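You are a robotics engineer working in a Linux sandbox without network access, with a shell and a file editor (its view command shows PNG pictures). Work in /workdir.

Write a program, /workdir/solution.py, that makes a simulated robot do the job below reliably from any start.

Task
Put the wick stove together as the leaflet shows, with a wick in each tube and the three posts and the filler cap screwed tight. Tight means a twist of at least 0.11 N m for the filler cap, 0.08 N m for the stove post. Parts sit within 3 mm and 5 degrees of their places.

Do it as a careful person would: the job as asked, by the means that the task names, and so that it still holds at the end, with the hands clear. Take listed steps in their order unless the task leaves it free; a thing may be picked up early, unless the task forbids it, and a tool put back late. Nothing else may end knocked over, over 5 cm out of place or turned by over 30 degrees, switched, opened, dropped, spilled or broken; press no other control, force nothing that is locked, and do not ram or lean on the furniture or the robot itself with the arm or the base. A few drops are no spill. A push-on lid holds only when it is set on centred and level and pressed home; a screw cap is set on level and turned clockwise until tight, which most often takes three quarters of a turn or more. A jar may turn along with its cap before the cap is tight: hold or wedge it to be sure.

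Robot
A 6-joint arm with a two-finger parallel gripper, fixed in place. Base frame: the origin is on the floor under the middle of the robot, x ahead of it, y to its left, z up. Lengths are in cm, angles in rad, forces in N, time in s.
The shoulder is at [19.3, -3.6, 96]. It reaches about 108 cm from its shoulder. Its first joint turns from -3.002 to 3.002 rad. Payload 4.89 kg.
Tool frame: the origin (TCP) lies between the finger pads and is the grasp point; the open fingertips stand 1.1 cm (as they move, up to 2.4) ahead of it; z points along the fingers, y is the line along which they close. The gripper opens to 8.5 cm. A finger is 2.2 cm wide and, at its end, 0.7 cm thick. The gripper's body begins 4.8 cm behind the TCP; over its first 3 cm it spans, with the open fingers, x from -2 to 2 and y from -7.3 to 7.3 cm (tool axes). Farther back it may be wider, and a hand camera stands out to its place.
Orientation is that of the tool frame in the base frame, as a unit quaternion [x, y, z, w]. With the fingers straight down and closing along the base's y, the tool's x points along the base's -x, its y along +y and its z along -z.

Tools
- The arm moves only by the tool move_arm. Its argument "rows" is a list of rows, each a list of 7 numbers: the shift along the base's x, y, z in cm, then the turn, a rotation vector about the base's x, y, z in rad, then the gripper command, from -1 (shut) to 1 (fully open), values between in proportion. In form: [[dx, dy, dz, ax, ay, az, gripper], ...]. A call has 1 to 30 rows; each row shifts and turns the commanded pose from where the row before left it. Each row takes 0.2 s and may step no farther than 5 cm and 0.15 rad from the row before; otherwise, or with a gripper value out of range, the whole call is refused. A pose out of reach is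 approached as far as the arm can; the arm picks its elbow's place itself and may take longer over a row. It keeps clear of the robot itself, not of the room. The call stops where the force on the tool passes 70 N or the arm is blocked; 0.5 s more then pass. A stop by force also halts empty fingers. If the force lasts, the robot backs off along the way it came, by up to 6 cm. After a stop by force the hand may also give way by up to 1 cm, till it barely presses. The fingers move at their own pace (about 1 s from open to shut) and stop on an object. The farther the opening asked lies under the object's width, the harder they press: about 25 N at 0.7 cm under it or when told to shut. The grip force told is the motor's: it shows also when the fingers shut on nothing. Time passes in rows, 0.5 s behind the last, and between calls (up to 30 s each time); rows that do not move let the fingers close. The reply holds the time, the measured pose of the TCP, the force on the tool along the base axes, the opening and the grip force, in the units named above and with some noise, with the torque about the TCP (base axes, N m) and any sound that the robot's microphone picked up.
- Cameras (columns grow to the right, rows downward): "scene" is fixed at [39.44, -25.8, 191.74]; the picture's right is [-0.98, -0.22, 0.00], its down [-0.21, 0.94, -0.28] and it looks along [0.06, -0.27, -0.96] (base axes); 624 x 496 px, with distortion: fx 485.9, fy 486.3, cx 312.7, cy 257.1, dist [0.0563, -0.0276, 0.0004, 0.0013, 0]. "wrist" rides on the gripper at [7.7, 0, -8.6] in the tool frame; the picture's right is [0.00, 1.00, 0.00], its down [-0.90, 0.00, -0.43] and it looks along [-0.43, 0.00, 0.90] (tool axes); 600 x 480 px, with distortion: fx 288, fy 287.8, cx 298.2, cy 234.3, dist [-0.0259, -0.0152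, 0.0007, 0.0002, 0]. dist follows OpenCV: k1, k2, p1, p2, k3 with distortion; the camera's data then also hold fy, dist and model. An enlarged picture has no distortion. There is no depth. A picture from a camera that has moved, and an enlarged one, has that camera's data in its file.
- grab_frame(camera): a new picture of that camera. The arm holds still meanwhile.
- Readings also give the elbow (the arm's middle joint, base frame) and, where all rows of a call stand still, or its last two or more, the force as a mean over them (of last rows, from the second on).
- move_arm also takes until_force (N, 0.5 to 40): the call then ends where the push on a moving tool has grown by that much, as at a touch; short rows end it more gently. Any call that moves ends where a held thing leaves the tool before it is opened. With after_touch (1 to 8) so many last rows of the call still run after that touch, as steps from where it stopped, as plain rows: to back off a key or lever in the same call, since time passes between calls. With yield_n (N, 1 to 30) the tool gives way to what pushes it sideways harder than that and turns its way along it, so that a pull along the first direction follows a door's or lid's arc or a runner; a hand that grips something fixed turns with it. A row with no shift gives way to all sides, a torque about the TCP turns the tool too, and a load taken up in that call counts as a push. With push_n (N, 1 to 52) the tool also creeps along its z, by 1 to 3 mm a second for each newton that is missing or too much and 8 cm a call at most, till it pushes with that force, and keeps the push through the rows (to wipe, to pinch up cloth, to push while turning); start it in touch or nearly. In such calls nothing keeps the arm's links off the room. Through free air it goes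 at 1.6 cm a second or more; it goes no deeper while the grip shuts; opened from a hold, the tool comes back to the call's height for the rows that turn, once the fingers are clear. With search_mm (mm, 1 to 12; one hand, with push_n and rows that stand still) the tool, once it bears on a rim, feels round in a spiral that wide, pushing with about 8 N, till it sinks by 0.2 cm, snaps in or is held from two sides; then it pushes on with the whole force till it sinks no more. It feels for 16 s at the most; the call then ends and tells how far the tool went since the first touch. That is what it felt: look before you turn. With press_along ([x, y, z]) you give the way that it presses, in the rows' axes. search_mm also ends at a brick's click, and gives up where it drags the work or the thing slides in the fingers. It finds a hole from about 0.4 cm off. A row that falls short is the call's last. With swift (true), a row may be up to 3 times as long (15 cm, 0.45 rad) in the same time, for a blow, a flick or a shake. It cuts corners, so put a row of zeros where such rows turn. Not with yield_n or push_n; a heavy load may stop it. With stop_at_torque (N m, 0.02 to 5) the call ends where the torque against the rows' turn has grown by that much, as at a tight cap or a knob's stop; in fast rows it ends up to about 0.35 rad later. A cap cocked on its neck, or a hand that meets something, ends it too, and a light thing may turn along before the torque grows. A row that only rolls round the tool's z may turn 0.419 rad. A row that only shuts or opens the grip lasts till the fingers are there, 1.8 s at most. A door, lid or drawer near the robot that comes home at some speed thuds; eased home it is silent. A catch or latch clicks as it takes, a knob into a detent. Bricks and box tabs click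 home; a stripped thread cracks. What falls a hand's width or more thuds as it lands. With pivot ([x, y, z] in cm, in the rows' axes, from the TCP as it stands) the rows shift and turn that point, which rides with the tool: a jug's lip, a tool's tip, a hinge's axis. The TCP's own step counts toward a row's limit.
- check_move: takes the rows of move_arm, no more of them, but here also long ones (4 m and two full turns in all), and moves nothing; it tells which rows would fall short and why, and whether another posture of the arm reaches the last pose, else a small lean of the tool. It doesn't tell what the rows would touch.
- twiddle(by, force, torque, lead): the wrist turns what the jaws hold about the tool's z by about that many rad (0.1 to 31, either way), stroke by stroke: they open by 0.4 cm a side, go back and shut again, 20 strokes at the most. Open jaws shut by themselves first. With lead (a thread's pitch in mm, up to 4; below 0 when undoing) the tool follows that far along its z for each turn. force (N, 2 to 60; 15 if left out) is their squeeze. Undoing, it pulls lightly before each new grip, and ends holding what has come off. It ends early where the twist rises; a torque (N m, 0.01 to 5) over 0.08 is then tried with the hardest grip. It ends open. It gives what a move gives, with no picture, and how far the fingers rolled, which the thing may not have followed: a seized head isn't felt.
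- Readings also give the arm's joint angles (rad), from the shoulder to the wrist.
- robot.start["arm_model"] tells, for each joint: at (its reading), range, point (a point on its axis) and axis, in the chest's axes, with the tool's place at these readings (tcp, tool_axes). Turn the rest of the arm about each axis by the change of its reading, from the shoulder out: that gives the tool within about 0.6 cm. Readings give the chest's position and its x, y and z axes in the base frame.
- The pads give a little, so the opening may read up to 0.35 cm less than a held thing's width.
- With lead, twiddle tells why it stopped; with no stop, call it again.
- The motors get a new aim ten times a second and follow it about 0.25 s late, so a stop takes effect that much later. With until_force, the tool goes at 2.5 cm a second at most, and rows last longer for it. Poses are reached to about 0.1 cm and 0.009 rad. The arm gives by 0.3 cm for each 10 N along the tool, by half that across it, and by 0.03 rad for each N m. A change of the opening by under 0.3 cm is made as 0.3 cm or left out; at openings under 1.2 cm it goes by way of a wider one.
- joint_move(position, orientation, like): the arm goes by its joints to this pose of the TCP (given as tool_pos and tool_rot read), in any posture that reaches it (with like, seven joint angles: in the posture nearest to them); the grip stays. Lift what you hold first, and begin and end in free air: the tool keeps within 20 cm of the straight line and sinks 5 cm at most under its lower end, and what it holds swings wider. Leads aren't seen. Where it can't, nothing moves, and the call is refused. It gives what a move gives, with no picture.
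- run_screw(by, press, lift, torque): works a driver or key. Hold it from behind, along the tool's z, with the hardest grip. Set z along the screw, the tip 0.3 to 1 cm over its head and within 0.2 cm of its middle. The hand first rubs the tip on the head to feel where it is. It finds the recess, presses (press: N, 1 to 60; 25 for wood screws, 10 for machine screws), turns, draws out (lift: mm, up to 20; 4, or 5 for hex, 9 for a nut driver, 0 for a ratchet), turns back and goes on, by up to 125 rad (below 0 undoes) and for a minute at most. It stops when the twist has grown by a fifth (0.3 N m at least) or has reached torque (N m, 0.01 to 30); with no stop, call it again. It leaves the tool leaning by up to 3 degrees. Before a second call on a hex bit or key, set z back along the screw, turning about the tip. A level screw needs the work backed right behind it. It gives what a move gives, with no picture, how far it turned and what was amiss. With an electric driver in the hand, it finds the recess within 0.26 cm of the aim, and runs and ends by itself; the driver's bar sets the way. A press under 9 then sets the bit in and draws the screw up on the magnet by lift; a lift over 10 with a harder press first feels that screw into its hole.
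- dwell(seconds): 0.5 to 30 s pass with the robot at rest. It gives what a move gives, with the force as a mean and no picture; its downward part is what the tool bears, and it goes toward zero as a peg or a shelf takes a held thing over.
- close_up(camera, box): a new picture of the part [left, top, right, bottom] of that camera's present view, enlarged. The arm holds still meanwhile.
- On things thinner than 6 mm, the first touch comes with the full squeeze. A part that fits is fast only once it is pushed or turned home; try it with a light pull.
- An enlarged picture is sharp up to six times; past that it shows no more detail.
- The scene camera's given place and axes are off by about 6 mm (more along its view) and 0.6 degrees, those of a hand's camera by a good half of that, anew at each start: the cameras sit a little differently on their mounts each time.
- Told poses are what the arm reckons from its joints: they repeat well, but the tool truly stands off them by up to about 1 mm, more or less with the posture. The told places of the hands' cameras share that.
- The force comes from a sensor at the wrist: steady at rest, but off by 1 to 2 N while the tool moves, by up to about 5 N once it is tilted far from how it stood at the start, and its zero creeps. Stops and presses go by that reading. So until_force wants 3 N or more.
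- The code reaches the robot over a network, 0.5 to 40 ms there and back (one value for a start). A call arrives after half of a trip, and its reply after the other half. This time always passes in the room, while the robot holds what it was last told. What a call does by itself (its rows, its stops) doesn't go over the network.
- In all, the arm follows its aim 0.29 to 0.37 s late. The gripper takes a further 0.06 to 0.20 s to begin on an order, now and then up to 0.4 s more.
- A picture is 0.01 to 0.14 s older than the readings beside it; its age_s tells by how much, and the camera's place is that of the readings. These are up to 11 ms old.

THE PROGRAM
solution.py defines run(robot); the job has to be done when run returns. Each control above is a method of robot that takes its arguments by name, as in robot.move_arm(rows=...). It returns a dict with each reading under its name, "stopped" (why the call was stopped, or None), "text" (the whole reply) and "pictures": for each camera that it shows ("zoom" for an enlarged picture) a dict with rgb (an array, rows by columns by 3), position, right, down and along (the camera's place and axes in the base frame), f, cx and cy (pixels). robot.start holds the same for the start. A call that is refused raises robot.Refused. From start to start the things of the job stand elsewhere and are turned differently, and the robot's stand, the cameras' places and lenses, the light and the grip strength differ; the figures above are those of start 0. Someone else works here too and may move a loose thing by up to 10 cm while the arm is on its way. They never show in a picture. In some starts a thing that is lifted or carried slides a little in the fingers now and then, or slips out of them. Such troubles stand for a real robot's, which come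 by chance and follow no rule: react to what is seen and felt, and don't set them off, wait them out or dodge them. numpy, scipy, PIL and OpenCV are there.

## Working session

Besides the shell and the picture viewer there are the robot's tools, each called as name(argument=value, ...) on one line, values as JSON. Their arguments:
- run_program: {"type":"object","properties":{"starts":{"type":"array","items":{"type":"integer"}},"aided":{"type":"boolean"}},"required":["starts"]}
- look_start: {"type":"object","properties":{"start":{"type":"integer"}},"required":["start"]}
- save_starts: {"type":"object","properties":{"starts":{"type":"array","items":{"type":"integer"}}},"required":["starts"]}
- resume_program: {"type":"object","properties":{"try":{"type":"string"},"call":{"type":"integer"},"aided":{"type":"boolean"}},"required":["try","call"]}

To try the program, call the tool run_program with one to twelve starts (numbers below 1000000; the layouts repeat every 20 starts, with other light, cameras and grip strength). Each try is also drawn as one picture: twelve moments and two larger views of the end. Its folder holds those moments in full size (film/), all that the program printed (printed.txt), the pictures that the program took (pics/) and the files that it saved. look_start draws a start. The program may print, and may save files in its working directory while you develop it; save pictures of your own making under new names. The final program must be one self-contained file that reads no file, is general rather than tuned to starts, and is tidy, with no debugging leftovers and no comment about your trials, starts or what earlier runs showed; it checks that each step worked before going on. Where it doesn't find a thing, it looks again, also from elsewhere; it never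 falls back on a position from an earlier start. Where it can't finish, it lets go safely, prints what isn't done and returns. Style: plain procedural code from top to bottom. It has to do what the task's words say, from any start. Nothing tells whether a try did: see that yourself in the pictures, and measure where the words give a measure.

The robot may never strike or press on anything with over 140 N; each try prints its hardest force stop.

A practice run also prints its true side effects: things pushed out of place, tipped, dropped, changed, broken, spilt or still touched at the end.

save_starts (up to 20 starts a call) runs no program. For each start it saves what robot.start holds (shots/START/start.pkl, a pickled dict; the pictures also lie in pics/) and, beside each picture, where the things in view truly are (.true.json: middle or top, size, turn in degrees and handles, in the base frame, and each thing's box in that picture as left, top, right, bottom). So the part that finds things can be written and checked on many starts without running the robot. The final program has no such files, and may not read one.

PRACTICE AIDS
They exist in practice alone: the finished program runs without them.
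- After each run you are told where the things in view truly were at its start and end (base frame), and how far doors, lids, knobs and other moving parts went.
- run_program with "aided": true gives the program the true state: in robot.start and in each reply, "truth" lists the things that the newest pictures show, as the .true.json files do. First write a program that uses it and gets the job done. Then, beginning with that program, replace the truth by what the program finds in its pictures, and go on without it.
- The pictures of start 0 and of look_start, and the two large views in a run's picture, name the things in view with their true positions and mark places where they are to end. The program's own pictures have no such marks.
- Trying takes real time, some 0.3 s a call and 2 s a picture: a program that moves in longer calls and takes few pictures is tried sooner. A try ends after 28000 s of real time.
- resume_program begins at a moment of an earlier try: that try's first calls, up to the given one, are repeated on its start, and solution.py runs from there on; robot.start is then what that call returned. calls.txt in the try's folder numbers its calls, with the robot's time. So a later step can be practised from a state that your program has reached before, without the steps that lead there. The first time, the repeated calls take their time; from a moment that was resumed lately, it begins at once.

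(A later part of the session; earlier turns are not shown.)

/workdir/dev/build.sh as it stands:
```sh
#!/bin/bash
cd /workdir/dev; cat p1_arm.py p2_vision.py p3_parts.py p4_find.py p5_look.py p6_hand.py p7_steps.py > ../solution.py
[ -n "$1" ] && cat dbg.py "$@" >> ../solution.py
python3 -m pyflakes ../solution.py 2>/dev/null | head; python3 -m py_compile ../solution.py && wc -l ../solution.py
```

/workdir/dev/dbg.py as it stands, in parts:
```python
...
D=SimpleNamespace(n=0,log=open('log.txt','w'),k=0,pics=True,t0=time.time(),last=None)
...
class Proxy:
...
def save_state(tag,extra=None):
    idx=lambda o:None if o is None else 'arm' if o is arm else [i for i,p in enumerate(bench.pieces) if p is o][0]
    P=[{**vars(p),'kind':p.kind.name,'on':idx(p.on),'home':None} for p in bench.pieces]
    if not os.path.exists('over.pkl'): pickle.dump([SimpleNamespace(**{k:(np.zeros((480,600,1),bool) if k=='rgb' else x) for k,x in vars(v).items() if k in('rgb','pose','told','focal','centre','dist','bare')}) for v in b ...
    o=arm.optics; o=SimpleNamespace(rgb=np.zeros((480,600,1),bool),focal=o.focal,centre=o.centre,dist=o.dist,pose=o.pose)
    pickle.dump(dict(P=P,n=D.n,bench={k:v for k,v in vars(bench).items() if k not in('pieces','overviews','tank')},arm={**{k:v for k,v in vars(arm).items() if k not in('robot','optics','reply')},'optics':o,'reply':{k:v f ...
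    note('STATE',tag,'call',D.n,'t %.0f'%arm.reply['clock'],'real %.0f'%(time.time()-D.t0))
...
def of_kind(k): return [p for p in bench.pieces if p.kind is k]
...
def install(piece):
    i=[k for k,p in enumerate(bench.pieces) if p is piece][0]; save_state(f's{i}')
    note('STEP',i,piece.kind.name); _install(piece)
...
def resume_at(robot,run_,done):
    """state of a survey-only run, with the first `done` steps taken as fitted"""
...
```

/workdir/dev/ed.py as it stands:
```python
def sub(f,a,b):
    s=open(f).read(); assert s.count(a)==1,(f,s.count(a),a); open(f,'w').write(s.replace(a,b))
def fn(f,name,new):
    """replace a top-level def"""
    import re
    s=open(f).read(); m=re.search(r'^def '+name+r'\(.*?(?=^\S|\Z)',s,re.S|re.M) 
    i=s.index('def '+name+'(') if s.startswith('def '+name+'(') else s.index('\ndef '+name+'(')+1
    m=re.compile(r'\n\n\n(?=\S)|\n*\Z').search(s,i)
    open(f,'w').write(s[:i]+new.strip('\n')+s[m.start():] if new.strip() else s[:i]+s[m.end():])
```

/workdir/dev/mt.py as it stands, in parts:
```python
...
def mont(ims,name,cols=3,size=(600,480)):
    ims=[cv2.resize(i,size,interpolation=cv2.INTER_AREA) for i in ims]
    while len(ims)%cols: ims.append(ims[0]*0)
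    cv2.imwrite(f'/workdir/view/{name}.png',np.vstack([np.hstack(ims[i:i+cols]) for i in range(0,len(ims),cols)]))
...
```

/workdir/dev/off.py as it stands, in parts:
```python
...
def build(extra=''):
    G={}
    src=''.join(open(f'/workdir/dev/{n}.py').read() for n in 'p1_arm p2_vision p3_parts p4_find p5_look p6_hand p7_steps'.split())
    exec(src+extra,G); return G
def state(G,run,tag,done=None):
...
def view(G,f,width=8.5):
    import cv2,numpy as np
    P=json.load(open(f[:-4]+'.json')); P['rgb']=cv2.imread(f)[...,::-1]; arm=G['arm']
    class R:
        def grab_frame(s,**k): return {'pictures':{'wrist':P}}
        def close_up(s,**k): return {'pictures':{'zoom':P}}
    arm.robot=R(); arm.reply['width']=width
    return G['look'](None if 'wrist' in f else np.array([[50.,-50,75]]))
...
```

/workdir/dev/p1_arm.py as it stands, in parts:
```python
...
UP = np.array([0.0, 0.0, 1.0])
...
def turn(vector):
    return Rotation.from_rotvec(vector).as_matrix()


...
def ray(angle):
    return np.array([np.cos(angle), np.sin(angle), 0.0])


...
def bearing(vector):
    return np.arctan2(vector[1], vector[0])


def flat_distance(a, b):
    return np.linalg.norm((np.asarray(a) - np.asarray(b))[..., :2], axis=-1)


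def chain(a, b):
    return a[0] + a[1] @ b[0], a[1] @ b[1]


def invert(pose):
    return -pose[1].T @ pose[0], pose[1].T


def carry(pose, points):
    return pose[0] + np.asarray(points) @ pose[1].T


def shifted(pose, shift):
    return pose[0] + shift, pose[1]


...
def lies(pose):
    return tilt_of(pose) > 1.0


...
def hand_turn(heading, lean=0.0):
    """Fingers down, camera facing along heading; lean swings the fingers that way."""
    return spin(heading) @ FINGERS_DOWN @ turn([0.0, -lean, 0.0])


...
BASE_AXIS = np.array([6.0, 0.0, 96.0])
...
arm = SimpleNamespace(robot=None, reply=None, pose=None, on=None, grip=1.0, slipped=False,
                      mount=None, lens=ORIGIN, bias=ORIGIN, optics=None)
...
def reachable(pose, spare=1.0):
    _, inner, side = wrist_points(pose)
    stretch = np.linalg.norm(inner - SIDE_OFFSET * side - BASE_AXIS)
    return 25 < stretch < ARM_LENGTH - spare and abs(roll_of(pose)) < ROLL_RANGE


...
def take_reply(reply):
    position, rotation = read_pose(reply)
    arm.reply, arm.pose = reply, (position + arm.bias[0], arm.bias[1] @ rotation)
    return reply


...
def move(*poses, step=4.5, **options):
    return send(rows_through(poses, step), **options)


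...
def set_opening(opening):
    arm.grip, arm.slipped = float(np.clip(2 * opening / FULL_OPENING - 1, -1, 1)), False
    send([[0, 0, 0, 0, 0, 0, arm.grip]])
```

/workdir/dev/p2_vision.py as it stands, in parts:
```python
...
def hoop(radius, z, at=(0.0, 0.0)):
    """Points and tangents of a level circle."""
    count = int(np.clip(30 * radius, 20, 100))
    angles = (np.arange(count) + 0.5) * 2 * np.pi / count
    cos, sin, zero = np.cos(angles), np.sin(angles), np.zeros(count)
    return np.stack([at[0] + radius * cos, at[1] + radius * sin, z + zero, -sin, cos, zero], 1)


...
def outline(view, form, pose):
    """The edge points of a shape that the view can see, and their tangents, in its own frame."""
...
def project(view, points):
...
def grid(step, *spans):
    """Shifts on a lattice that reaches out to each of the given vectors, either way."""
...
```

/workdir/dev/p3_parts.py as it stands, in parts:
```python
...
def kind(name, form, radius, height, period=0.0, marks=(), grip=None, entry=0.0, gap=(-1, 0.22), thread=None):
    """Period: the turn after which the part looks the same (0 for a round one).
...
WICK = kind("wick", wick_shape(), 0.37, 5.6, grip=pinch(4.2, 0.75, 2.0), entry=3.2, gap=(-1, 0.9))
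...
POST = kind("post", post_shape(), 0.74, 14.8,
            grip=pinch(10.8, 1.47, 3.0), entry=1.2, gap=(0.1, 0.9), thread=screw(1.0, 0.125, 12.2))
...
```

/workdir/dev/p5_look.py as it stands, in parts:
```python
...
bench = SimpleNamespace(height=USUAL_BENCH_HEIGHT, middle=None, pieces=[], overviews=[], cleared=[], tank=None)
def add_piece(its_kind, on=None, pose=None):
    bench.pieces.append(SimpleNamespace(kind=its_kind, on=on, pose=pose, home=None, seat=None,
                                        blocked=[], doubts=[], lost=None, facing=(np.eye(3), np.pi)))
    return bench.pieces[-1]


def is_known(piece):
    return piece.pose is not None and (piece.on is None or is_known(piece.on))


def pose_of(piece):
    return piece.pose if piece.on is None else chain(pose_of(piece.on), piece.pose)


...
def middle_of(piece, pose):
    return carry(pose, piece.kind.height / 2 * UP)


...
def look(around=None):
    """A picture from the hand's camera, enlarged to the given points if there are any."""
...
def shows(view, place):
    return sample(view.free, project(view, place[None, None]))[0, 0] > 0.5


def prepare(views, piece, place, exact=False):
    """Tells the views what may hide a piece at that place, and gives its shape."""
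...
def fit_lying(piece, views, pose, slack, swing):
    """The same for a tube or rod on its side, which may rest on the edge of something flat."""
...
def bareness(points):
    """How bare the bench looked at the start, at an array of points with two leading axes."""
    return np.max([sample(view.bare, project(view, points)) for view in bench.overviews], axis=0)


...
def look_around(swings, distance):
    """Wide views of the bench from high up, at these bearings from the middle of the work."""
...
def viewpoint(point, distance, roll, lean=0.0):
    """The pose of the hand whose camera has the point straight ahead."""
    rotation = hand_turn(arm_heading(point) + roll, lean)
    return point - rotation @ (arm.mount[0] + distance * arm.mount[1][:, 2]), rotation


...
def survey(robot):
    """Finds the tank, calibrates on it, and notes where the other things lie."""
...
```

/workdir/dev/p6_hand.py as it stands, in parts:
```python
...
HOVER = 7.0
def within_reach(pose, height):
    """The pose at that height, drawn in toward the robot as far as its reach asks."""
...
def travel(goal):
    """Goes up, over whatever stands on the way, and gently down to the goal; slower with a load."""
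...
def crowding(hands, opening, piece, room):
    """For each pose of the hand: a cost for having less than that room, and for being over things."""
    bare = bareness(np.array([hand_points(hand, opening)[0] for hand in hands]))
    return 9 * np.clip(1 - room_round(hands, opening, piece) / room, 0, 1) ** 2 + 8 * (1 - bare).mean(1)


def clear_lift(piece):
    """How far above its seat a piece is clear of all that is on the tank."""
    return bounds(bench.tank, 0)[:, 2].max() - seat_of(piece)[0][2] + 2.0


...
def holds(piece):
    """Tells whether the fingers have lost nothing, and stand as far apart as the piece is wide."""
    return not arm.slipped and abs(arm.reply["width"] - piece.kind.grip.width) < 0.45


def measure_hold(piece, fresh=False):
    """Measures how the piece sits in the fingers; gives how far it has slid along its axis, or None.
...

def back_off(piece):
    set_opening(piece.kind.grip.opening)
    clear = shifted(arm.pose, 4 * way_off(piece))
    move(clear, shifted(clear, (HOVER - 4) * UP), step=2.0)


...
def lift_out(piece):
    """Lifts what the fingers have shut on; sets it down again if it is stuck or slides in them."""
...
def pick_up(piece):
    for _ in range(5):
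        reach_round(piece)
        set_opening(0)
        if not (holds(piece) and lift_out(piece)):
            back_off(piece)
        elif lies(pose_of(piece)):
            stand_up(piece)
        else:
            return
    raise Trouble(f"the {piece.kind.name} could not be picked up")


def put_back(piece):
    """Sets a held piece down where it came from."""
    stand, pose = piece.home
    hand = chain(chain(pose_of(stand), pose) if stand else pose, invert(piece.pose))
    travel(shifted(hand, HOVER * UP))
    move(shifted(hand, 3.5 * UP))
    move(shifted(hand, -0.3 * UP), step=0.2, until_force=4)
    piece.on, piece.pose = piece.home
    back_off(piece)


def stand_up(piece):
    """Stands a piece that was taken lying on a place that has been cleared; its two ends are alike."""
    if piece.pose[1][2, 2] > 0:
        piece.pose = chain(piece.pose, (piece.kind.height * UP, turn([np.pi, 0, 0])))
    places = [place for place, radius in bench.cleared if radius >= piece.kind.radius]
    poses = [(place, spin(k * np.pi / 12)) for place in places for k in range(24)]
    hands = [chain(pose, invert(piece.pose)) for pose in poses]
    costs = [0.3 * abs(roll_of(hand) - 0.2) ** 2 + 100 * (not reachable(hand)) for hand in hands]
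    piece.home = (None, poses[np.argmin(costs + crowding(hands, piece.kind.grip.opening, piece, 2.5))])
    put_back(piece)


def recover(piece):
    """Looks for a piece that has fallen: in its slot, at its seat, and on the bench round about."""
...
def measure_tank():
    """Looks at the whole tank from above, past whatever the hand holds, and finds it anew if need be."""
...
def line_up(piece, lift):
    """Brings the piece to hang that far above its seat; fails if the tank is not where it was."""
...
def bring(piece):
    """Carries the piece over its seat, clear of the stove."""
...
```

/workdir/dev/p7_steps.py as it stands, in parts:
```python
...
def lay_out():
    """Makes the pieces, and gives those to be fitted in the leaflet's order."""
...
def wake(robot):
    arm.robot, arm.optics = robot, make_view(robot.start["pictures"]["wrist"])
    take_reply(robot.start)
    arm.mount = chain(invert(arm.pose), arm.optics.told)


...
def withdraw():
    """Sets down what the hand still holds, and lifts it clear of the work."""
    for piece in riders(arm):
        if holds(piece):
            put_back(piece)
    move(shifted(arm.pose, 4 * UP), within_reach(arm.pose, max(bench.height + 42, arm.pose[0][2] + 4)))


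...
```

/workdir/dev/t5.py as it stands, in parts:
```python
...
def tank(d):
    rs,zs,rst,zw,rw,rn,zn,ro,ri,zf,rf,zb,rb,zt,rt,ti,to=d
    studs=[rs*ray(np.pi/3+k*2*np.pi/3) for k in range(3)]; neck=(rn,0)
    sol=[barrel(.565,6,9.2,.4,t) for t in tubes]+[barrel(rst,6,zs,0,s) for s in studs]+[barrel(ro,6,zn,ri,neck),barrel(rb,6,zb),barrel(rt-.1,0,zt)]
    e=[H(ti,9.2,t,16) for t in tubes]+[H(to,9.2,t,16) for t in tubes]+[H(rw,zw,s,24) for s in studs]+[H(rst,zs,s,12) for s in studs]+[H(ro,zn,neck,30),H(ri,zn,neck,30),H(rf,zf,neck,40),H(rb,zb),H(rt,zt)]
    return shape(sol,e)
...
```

View /workdir/view/a.png

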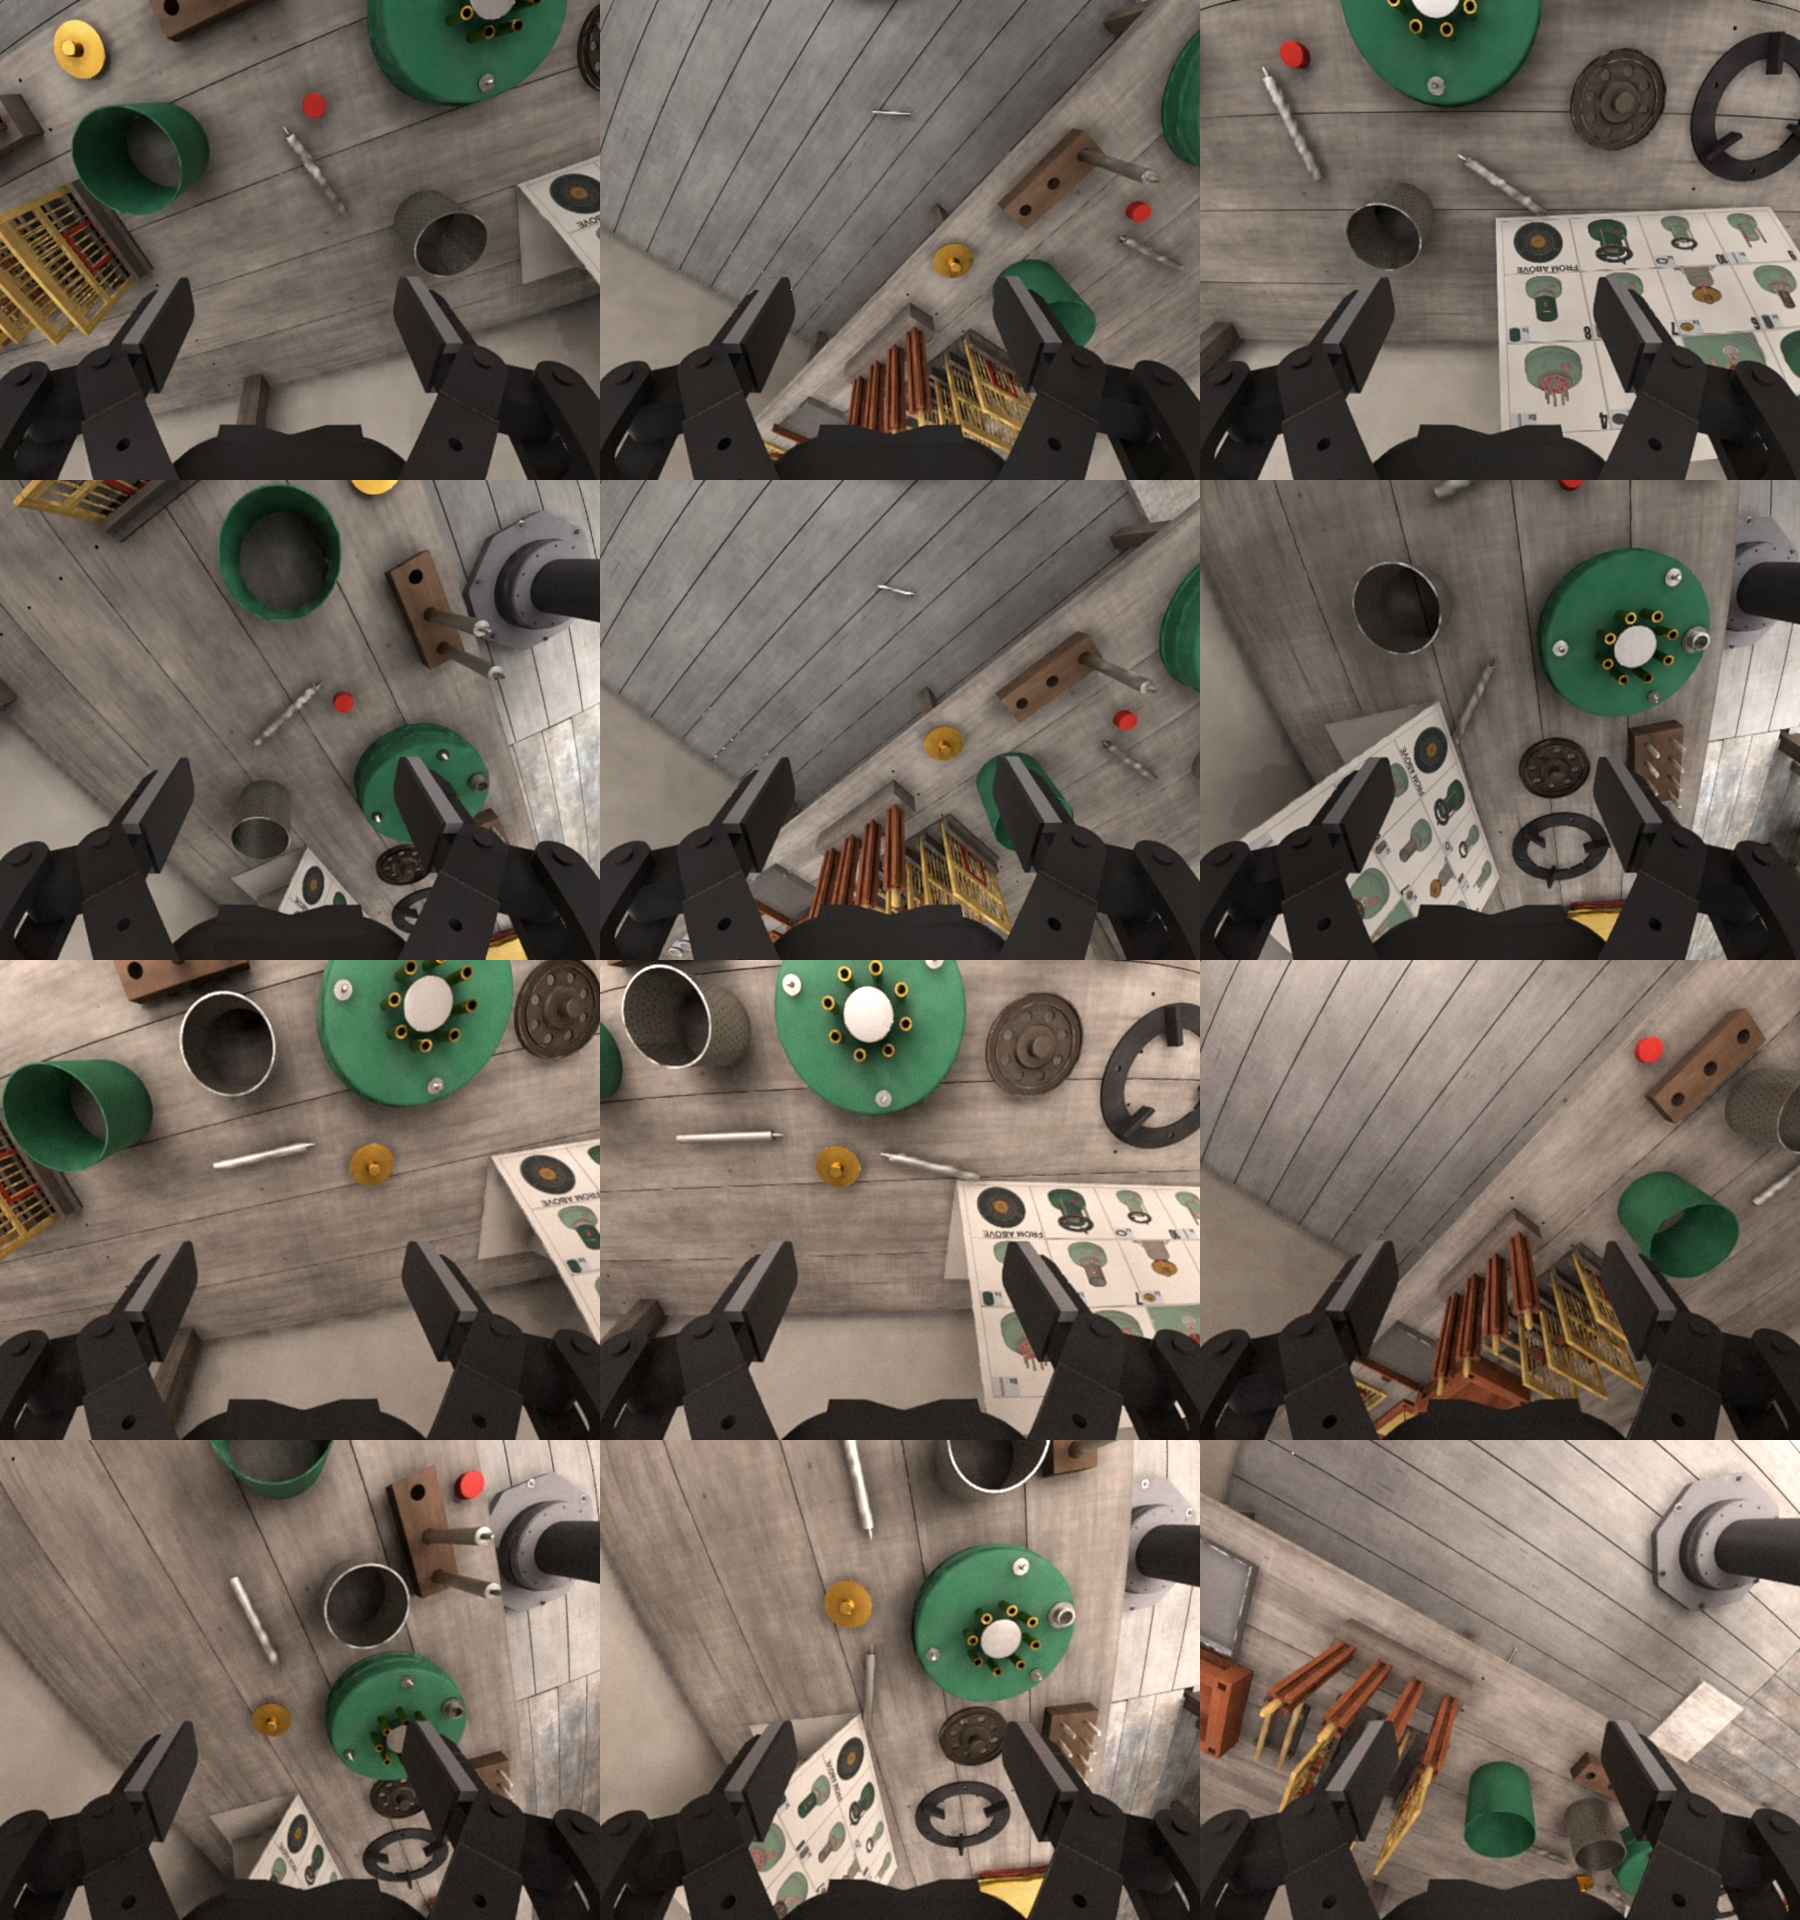

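```bash
cd /workdir; cat > dev/t29.py <<'E'
import sys; sys.path.insert(0,'/workdir/dev')
from off import *; from mt import mont
import off,time
from multiprocessing import Pool
np.set_printoptions(suppress=True,precision=2,linewidth=200)
GAIN=float(sys.argv[1])
def job(a):
    run,k=a
    G=build(); off.state(G,run,'survey',0); globals().update({n:v for n,v in G.items() if n not in('view','state','pics')})
    posts=[p for p in bench.pieces if p.kind is POST]
    for p in posts[:k+1]: p.on=p.pose=None
    post=posts[k]; F=sorted(glob.glob(f'/workdir/runs/{run}/pics/*wrist.png'))[-9:][3*k:3*k+3]; V=[off.view(G,f) for f in F]
    for v in V: v.slopes=[s*GAIN for s in v.slopes]
    eye,al=V[0].pose[0],V[0].pose[1][:,2]; mid=eye+al*(bench.height-eye[2])/al[2]; out=[]
    for place in mid+grid(8,24*ray(0),24*ray(np.pi/2)):
        showing=[v for v in V if shows(v,place)]
        if len(showing)<2: continue
        foot=place+.735*UP-7.4*ray(0)
        pose,q=fit_lying(post,showing,(foot,turn([0,np.pi/2,0])),4.2,np.pi)
        if sum(len(outline(v,POST.form,pose)[0])>70 for v in showing)>1: out.append((q,pose))
    out.sort(key=lambda o:-o[0]); top=[]
    for q,p in out:
        if all(flat_distance(middle_of(post,p),middle_of(post,o))>5 for _,o in top): top.append((q,p))
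    prepare(V,post,mid); im=(V[0].rgb[...,::-1]).astype(np.uint8).copy()
    for i,(q,p) in enumerate(top[:4]):
        u=project(V[0],carry(p,[[0,0,0],[0,0,14.8]])).astype(int); col=[(0,255,255),(255,0,255),(255,128,0),(0,0,255)][i]
        cv2.circle(im,tuple(u[0]),7,col,1); cv2.circle(im,tuple(u[1]),3,col,1); cv2.putText(im,'%.2f'%q,tuple(u[0]+8),0,.6,col,2)
    cv2.putText(im,f'{run[9:]}.{k}',(5,20),0,.7,(0,255,0),2)
    return im,mid,[(round(q,2),middle_of(post,p)[:2].round(1),round(bearing(p[1][:,2]),2)) for q,p in top[:4]]
import cv2
A=[(f'078_start{s}',k) for s,ks in ((21,(0,2)),(22,(1,)),(23,(0,2)),(24,(0,)),(25,(0,2)),(26,(0,1)),(27,(1,)),(28,(1,))) for k in ks]
if len(sys.argv)>2: A=[(f'078_start{s}',k) for s in range(21,29) for k in range(3)]
with Pool(os.cpu_count()) as P: R=P.map(job,A)
for a,r in zip(A,R): print(a,r[1][:2],r[2])
mont([r[0] for r in R][:12],'a',4,(500,400))
E
nproc; time python3 dev/t29.py 1 all | cut -c1-220
```

```text
2
Still running in the background as job /tmp/bash_jobs.1000/5622c2dadd2a (pid 17873).
```

```bash
cd /workdir; J=/tmp/bash_jobs.1000/5622c2dadd2a; ls $J; cat $J/rc 2>/dev/null; cat $J/stdout $J/stderr | tail -40; ps aux | grep t29 | head
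```

```text
pid
rc
stderr
stdout
waiter
0
2
('078_start21', 0) [ 35.11 -84.77] [(0.58, array([ 23.7, -96.5]), np.float64(-0.78)), (0.55, array([  8.2, -90.7]), np.float64(-2.33)), (0.52, array([  13.3, -112.3]), np.float64(2.36)), (0.51, array([  39. , -102.7]), n
('078_start21', 1) [ 18.85 -67.56] [(0.56, array([ 24.7, -95.7]), np.float64(-0.79)), (0.49, array([  8.6, -95.4]), np.float64(1.56)), (0.49, array([  8.8, -75.5]), np.float64(-2.36)), (0.47, array([ 36.6, -80.1]), np.fl
('078_start21', 2) [  8.61 -82.56] [(0.54, array([ 25.4, -94.9]), np.float64(-0.79)), (0.52, array([  19. , -102.7]), np.float64(2.35)), (0.52, array([ 11.6, -76.9]), np.float64(-2.92)), (0.49, array([ 21.5, -83.4]), np.
('078_start22', 0) [  9.03 -62.11] [(0.55, array([ -1.5, -75.6]), np.float64(-2.35)), (0.54, array([ -8.6, -82.7]), np.float64(-2.36)), (0.5, array([ 20.7, -76.9]), np.float64(-2.36)), (0.5, array([ 20.9, -89.9]), np.flo
('078_start22', 1) [ 68.51 -70.4 ] [(0.57, array([ 93.6, -42.3]), np.float64(0.88)), (0.47, array([ 87.3, -49.4]), np.float64(0.8)), (0.44, array([ 95.6, -56.8]), np.float64(0.87)), (0.44, array([ 65.2, -69.6]), np.float
('078_start22', 2) [75.1  -8.24] [(0.51, array([62.6,  4. ]), np.float64(0.8)), (0.47, array([87.5, 15.1]), np.float64(0.79)), (0.43, array([70.4, 11.9]), np.float64(0.78)), (0.43, array([ 77.5, -20.4]), np.float64(0.78)
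('078_start23', 0) [ 41.19 -89.23] [(0.61, array([ 39.4, -79. ]), np.float64(2.63)), (0.52, array([  33.5, -102.6]), np.float64(-2.35)), (0.51, array([  16.3, -101.9]), np.float64(-0.79)), (0.49, array([ 33.6, -83.6]), n
('078_start23', 1) [ -1.56 -71.97] [(0.57, array([ 14.8, -98.2]), np.float64(-0.79)), (0.43, array([ 10.4, -64.1]), np.float64(-2.35)), (0.41, array([ -5.9, -94.1]), np.float64(-2.37)), (0.4, array([ -7.4, -84.1]), np.fl
('078_start23', 2) [ 70.25 -71.46] [(0.59, array([ 43.3, -92.9]), np.float64(-2.36)), (0.58, array([ 65. , -65.2]), np.float64(-2.97)), (0.49, array([ 66.4, -70. ]), np.float64(-2.33)), (0.47, array([ 77. , -59.4]), np.f
('078_start24', 0) [ 19.39 -67.33] [(0.53, array([ 18.5, -84.2]), np.float64(0.78)), (0.51, array([ -0.5, -84.4]), np.float64(-2.35)), (0.34, array([  6.4, -77.7]), np.float64(-2.37)), (0.33, array([  7.5, -95.7]), np.fl
('078_start24', 1) [  5.09 -78.05] [(0.54, array([  4.6, -79.5]), np.float64(0.79)), (0.46, array([  16.8, -102.7]), np.float64(1.83)), (0.45, array([ -0.7, -84.9]), np.float64(-2.36)), (0.43, array([ 26.5, -57.6]), np.f
('078_start24', 2) [83.88 -6.98] [(0.51, array([ 82.6, -11.3]), np.float64(-0.93)), (0.49, array([88.9, 16.6]), np.float64(0.81)), (0.48, array([83. , -1.8]), np.float64(-2.35)), (0.43, array([ 72.6, -12.3]), np.float64(
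('078_start25', 0) [ 29.42 -89.88] [(0.58, array([ 13.9, -99. ]), np.float64(-0.79)), (0.54, array([ 10.4, -85.3]), np.float64(0.78)), (0.49, array([  28.6, -107.7]), np.float64(-2.42)), (0.46, array([ 25.4, -85.7]), np.
('078_start25', 1) [  2.84 -62.61] [(0.53, array([ -5.3, -79. ]), np.float64(-2.36)), (0.46, array([ 10.7, -87.3]), np.float64(-2.32)), (0.44, array([ -9.1, -82.8]), np.float64(-2.36)), (0.42, array([-20.3, -72.8]), np.f
('078_start25', 2) [  90.28 -203.8 ] [(0.78, array([ 110.8, -179.1]), np.float64(-0.73)), (0.69, array([ 115.4, -183.3]), np.float64(-0.73)), (0.39, array([ 119.8, -206.4]), np.float64(-0.84)), (0.39, array([ 110.1, -195
('078_start26', 0) [ 50.27 -85.03] [(0.58, array([ 77.7, -58. ]), np.float64(0.72)), (0.52, array([  30. , -106.4]), np.float64(-2.32)), (0.51, array([ 73.4, -79.5]), np.float64(0.82)), (0.5, array([ 66.4, -70.5]), np.fl
('078_start26', 1) [ 66.39 -72.83] [(0.55, array([ 87.5, -49.4]), np.float64(0.72)), (0.53, array([ 43.6, -82.4]), np.float64(-2.36)), (0.52, array([ 41.3, -94.7]), np.float64(-2.36)), (0.5, array([ 78.6, -57.5]), np.flo
('078_start26', 2) [ -3.21 -82.94] [(0.5, array([  17.2, -103.2]), np.float64(-0.79)), (0.48, array([ -9.4, -86.6]), np.float64(0.77)), (0.46, array([ 14.7, -98.3]), np.float64(-0.75)), (0.46, array([   7.6, -110.6]), np
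('078_start27', 0) [ 16.18 -65.54] [(0.45, array([ 19.6, -85.1]), np.float64(-2.36)), (0.43, array([ 24.4, -93.6]), np.float64(-0.79)), (0.43, array([  8.7, -94.2]), np.float64(-1.6)), (0.4, array([ 13.1, -68.2]), np.flo
('078_start27', 1) [ 201.98 -117.43] []
('078_start27', 2) [72.   -7.22] [(0.5, array([98.9,  4.8]), np.float64(0.74)), (0.49, array([86.9, 15. ]), np.float64(0.79)), (0.47, array([ 92. , -12.8]), np.float64(0.84)), (0.44, array([91.4,  9.8]), np.float64(0.8))
('078_start28', 0) [ -0.71 -64.3 ] [(0.49, array([-15.4, -91.6]), np.float64(-2.35)), (0.48, array([ 26.2, -91.3]), np.float64(-2.36)), (0.44, array([ -2., -91.]), np.float64(-2.36)), (0.43, array([ 16.1, -92.6]), np.flo
('078_start28', 1) [ 60.72 -74.39] [(0.56, array([ 58.4, -72. ]), np.float64(0.9)), (0.54, array([ 50.1, -86.5]), np.float64(-2.36)), (0.54, array([ 85.1, -48.9]), np.float64(0.78)), (0.47, array([ 78.7, -95.5]), np.floa
('078_start28', 2) [69.62 -7.38] [(0.51, array([81.7,  4.4]), np.float64(0.78)), (0.5, array([86.3, 11.6]), np.float64(0.72)), (0.48, array([ 65.1, -12.1]), np.float64(0.78)), (0.46, array([90.5,  3.6]), np.float64(0.79)

real	9m56.713s
user	18m17.243s
sys	0m21.464s
agent    18037  0.0  0.0   4320  2660 ?        S    22:41   0:00 grep t29
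```

```bash
cd /workdir; python3 - <<'E'
import sys; sys.path.insert(0,'/workdir/dev')
from ed import *
f='dev/p6_hand.py'
fn(f,'put_back','''
def put_back(piece):
    """Sets a held piece down where it came from, or on the bench if it does not go into its slot."""
    stand, pose = piece.home
    home = chain(pose_of(stand), pose) if stand else pose
    travel(shifted(chain(home, invert(piece.pose)), HOVER * UP))
    measure_hold(piece)
    hand = chain(home, invert(piece.pose))
    move(shifted(hand, 3.5 * UP))
    move(shifted(hand, -0.3 * UP), step=0.2, until_force=4)
    if stand and arm.pose[0][2] > hand[0][2] + 1.0:
        return stand_up(piece)
    piece.on, piece.pose = piece.home
    back_off(piece)
''')
sub(f,'''"""Stands a piece that was taken lying on a place that has been cleared; its two ends are alike."""''','''"""Stands a held piece on a place that has been cleared, with the end that is nearer the hand on top."""''')
sub(f,'''            back_off(piece)
        elif lies(pose_of(piece)):''','''            back_off(piece)
            if piece.on and piece.on is not bench.tank:
                recover(piece)
        elif lies(pose_of(piece)):''')
sub('dev/p5_look.py','home=None, seat=None,','home=(on, pose), seat=None,')
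E
grep -n "def lower" -A14 dev/p*.py | head -20; grep -n "\.home" dev/p*.py
```

```text
dev/p6_hand.py:402:def lower(piece):
dev/p6_hand.py-403-    """Lowers the piece into its seat, or onto the start of its thread."""
dev/p6_hand.py-404-    entry = piece.kind.entry
dev/p6_hand.py-405-    for attempt in range(9):
dev/p6_hand.py-406-        if not line_up(piece, entry + 0.7):
dev/p6_hand.py-407-            raise Trouble("the tank has moved")
dev/p6_hand.py-408-        (slip_in if piece.kind in SLEEVES else sink)(piece, attempt)
dev/p6_hand.py-409-        if piece.kind.gap[0] < gap_under(piece) < piece.kind.gap[1] and track_tank():
dev/p6_hand.py-410-            return
dev/p6_hand.py-411-        move(shifted(arm.pose, (entry + 0.7 - gap_under(piece)) * UP), step=0.3)
dev/p6_hand.py-412-    raise Trouble(f"the {piece.kind.name} does not go into its place")
dev/p6_hand.py-413-
dev/p6_hand.py-414-
dev/p6_hand.py-415-def let_go(piece):
dev/p6_hand.py-416-    """Opens the fingers just enough; one that is inside a sleeve has little room."""
dev/p6_hand.py:218:        piece.home = (stand, piece.pose)
dev/p6_hand.py:248:    stand, pose = piece.home
dev/p6_hand.py:257:    piece.on, piece.pose = piece.home
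dev/p6_hand.py:269:    piece.home = (None, poses[np.argmin(costs + crowding(hands, piece.kind.grip.opening, piece, 2.5))])
dev/p6_hand.py:276:    for piece.on, piece.pose in (piece.home, (bench.tank, piece.seat)):
```

```bash
cd /workdir; python3 - <<'E'
import sys; sys.path.insert(0,'/workdir/dev')
from ed import *
f='dev/p6_hand.py'
sub(f,'''        if not (holds(piece) and lift_out(piece)):
            back_off(piece)
            if piece.on and piece.on is not bench.tank:
                recover(piece)
        elif lies(pose_of(piece)):''','''        if not holds(piece):
            back_off(piece)
            if piece.on and piece.on is not bench.tank:
                recover(piece)
        elif not lift_out(piece):
            back_off(piece)
        elif lies(pose_of(piece)):''')
sub(f,'''    """Lowers the piece into its seat, or onto the start of its thread."""
    entry = piece.kind.entry
    for attempt in range(9):
        if not line_up(piece, entry + 0.7):
''','''    """Lowers the piece into its seat, or onto the start of its thread.

    After every three misses it is lined up afresh from high up, where all of it shows.
    """
    entry = piece.kind.entry
    for attempt in range(9):
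        if attempt in (3, 6) and not line_up(piece, clear_lift(piece)) or not line_up(piece, entry + 0.7):
''')
E
cat > dev/e78.py <<'E'
def run(robot):
    left=resume_at(robot,'076_start95',15); bench.tank.facing=(bench.tank.pose[1],1.0)
    for p in bench.pieces:
        if p.on is bench.tank and p.kind not in (WICK,POST): p.home=(None,pickle.load(open('/workdir/runs/076_start95/state_survey.pkl','rb'))['P'][[q is p for q in bench.pieces].index(True)]['pose']); bench.cleared.append((p.home[1][0],p.kind.radius))
    measure_tank(); p=left[0]
    pick_up(p); bring(p); line_up(p,1.9); put_back(p); print('put back',p.on and p.on.kind.name,arm.pose[0])
    pick_up(p); bring(p); real=p.home; p.home=(real[0],shifted(real[1],[0,1.4,0])); put_back(p); print('missed slot ->',p.on and p.on.kind.name,p.pose[0])
    for p in left: install(p); print(p.kind.name,'ok',D.n)
    withdraw()
E
dev/build.sh e78.py
```

```text
1680 ../solution.py
```

resume_program(try="075_start95", call=485, aided=true)

```text
start 95: the program ran to its end; ended at 1300 s after 158 calls; force stops 0; side effects: none; picture: runs/079_start95/film.png
truly, at the start (base frame, cm): stove tank middle [51.0, -59.8, 77.6], turned -143.0 degrees; burner plate middle [69.8, -49.7, 74.4], turned -122.0 degrees; stiff wick middle [63.7, -32.3, 76.3], turned -138.0 degrees; stiff wick middle [61.0, -34.7, 76.3], turned -138.0 degrees; stiff wick middle [58.3, -37.1, 76.3], turned -138.0 degrees; stiff wick middle [55.6, -39.4, 76.3], turned -138.0 degrees; stiff wick middle [66.3, -35.1, 76.3], turned -138.0 degrees; stiff wick middle [63.6, -37.5, 76.3], turned -138.0 degrees; stiff wick middle [60.9, -39.9, 76.3], turned -138.0 degrees; stiff wick middle [58.2, -42.3, 76.3], turned -138.0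 degrees; narrow chimney middle [70.1, -27.2, 76.5], turned -127.0 degrees; middle chimney middle [43.8, -84.6, 77.4], turned -78.0 degrees; green jacket middle [31.6, -100.5, 78.3], turned -175.0 degrees; flame spreader middle [11.9, -85.1, 74.5], turned 96.0 degrees; pan ring middle [86.1, -37.3, 74.2], turned -119.0 degrees; filler cap middle [43.4, -45.8, 73.8], turned 11.0 degrees
truly, at the end (base frame, cm): stove tank middle [50.9, -59.7, 77.6], turned -143.0 degrees; burner plate middle [51.0, -59.8, 82.4], turned -53.0 degrees; stiff wick middle [54.1, -61.5, 81.8], turned -144.0 degrees; stiff wick middle [47.8, -57.8, 81.8], turned -144.0 degrees; narrow chimney middle [51.0, -59.8, 84.9], turned 151.0 degrees; middle chimney middle [50.9, -59.7, 85.8], turned -161.0 degrees; green jacket middle [50.9, -59.8, 86.7], turned 86.0 degrees; flame spreader middle [50.9, -59.8, 89.1], turned 89.0 degrees; pan ring middle [50.9, -59.7, 94.1], turned -143.0 degrees; filler cap middle [46.1, -53.3, 80.1], turned 96.0 degrees; stove post middle [54.1, -52.2, 86.7], turned 152.0 degrees; stove post middle [55.8, -66.3, 86.7], turned -83.0 degrees; stove post middle [42.7, -60.7, 86.7], turned -47.0 degrees
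put back post block [ 24.892 -69.713  93.641]
missed slot -> None [ 69.517 -49.625  72.794]
post ok 135
post ok 166
pan ring ok 193
```

```bash
cd /workdir; mkdir -p bak/079; cp dev/p?_*.py bak/079/; dev/build.sh; cp solution.py bak/079/; grep -h "SINK\|SITS\|TROUBLE\|SCREW" runs/079_start95/log.txt | cut -c1-140; ls runs/077_start100/pics/*scene.json | head -1 | xargs cat | cut -c1-700
```

```text
1570 ../solution.py
[124] SINK post attempt 0 gap 0.28 off [ 0.028 -0.101]
[131] SCREW_TIGHT post True
[135] SITS_RIGHT post True [0. 0. 0.]
[157] SINK post attempt 0 gap 0.34 off [-0.063  0.053]
[162] SCREW_TIGHT post True
[166] SITS_RIGHT post True [0. 0. 0.]
[187] SINK pan ring attempt 0 gap 0.09 off [ 0.041 -0.02 ]
[193] SITS_RIGHT pan ring True [-0.025 -0.029  0.061]
{"position": [47.01, -19.92, 189.69], "right": [-0.9994, 0.0341, 0.0], "down": [0.0318, 0.9325, -0.3597], "along": [-0.0123, -0.3595, -0.9331], "f": 489.0, "cx": 312.7, "cy": 257.1, "fy": 489.5, "dist": [0.0563, -0.0276, 0.0004, 0.0013, 0], "model": "radial", "age_s": 0.066}
```

```bash
cd /workdir; cat > dev/e79.py <<'E'
def slim(v): return SimpleNamespace(**{k:(x.astype(np.uint8) if k=='rgb' else x) for k,x in vars(v).items() if k not in('slopes','masks')})
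SW=(0.6,0.3,0,-0.3,-0.6)
def lay(p,at,rng):
    pick_up(p); H=[]
    for h in rng.uniform(0,6.3,12):
        R=hand_turn(h,1.0); hand=(at+7*ray(h)+1.0*UP-R@p.pose[0],R)
        if reachable(hand) and reachable(shifted(hand,10*UP)): H.append(hand)
    hand=H[int(np.argmin(crowding(H,3.,p,3.)))]
    travel(shifted(hand,6*UP)); move(hand,step=.5,until_force=5); p.on,p.pose=None,None; set_opening(4); move(shifted(arm.pose,8*UP),step=1.5); arm.grip=1.
def run(robot):
    robot=Proxy(robot); D.pics=False
    left=lay_out(); wake(robot); survey(robot); save_state('survey'); rng=np.random.default_rng(int(abs(bench.tank.pose[0][0])*1000)); used=[]
    for k,p in enumerate(of_kind(POST)[:2]):
        try:
            pts=bench.middle+grid(2,40*ray(0),40*ray(np.pi/2)); r=flat_distance(pts,BASE_AXIS); pts=pts[(r>70)&(r<96)&((pts-bench.middle)@ray(-np.pi/4)>0)]
            b=bareness(pts[:,None]+np.vstack([hoop(x,0)[::4,:3] for x in (3,6,9,11)])).mean(1)
            for u in used: b-=flat_distance(pts,u)<15
            for o in bench.pieces:
                if o.on is None and is_known(o): b-=.3*(flat_distance(pts,o.pose[0])<o.kind.radius+7)
            at=pts[np.argmax(b+.03*rng.random(len(b)))]; used.append(at)
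            before=[slim(v) for v in look_around(SW,1.)]
            lay(p,at,rng)
            after=[slim(v) for v in look_around(SW[::-1],1.)][::-1]
            robot.grab_frame(camera='scene'); take_reply(robot.dwell(seconds=.5))
            T=sorted([t for t in D.truth if t['name']=='stove post' and t['tilt']>30],key=lambda t:flat_distance(t['centre'],at))
            mid=np.array([*(T[0]['centre'] if T else at)[:2],bench.height]); close=[]
            for roll in (0.2,1.5,-1.1):
                travel(within_reach(viewpoint(mid,26,roll),bench.height+18)); close.append(slim(look(mid+hoop(9,0)[:,:3])))
            pickle.dump(dict(before=before,after=after,close=close,T=T and T[0],at=at),open(f'lay{k}.pkl','wb')); print(k,at[:2].round(0),T and (T[0]['centre'],T[0]['yaw']))
        except (Trouble,ValueError) as t:
            print(k,'trouble'); p.on,p.pose=None,None; arm.grip=1.
E
dev/build.sh e79.py
```

```text
1702 ../solution.py
```

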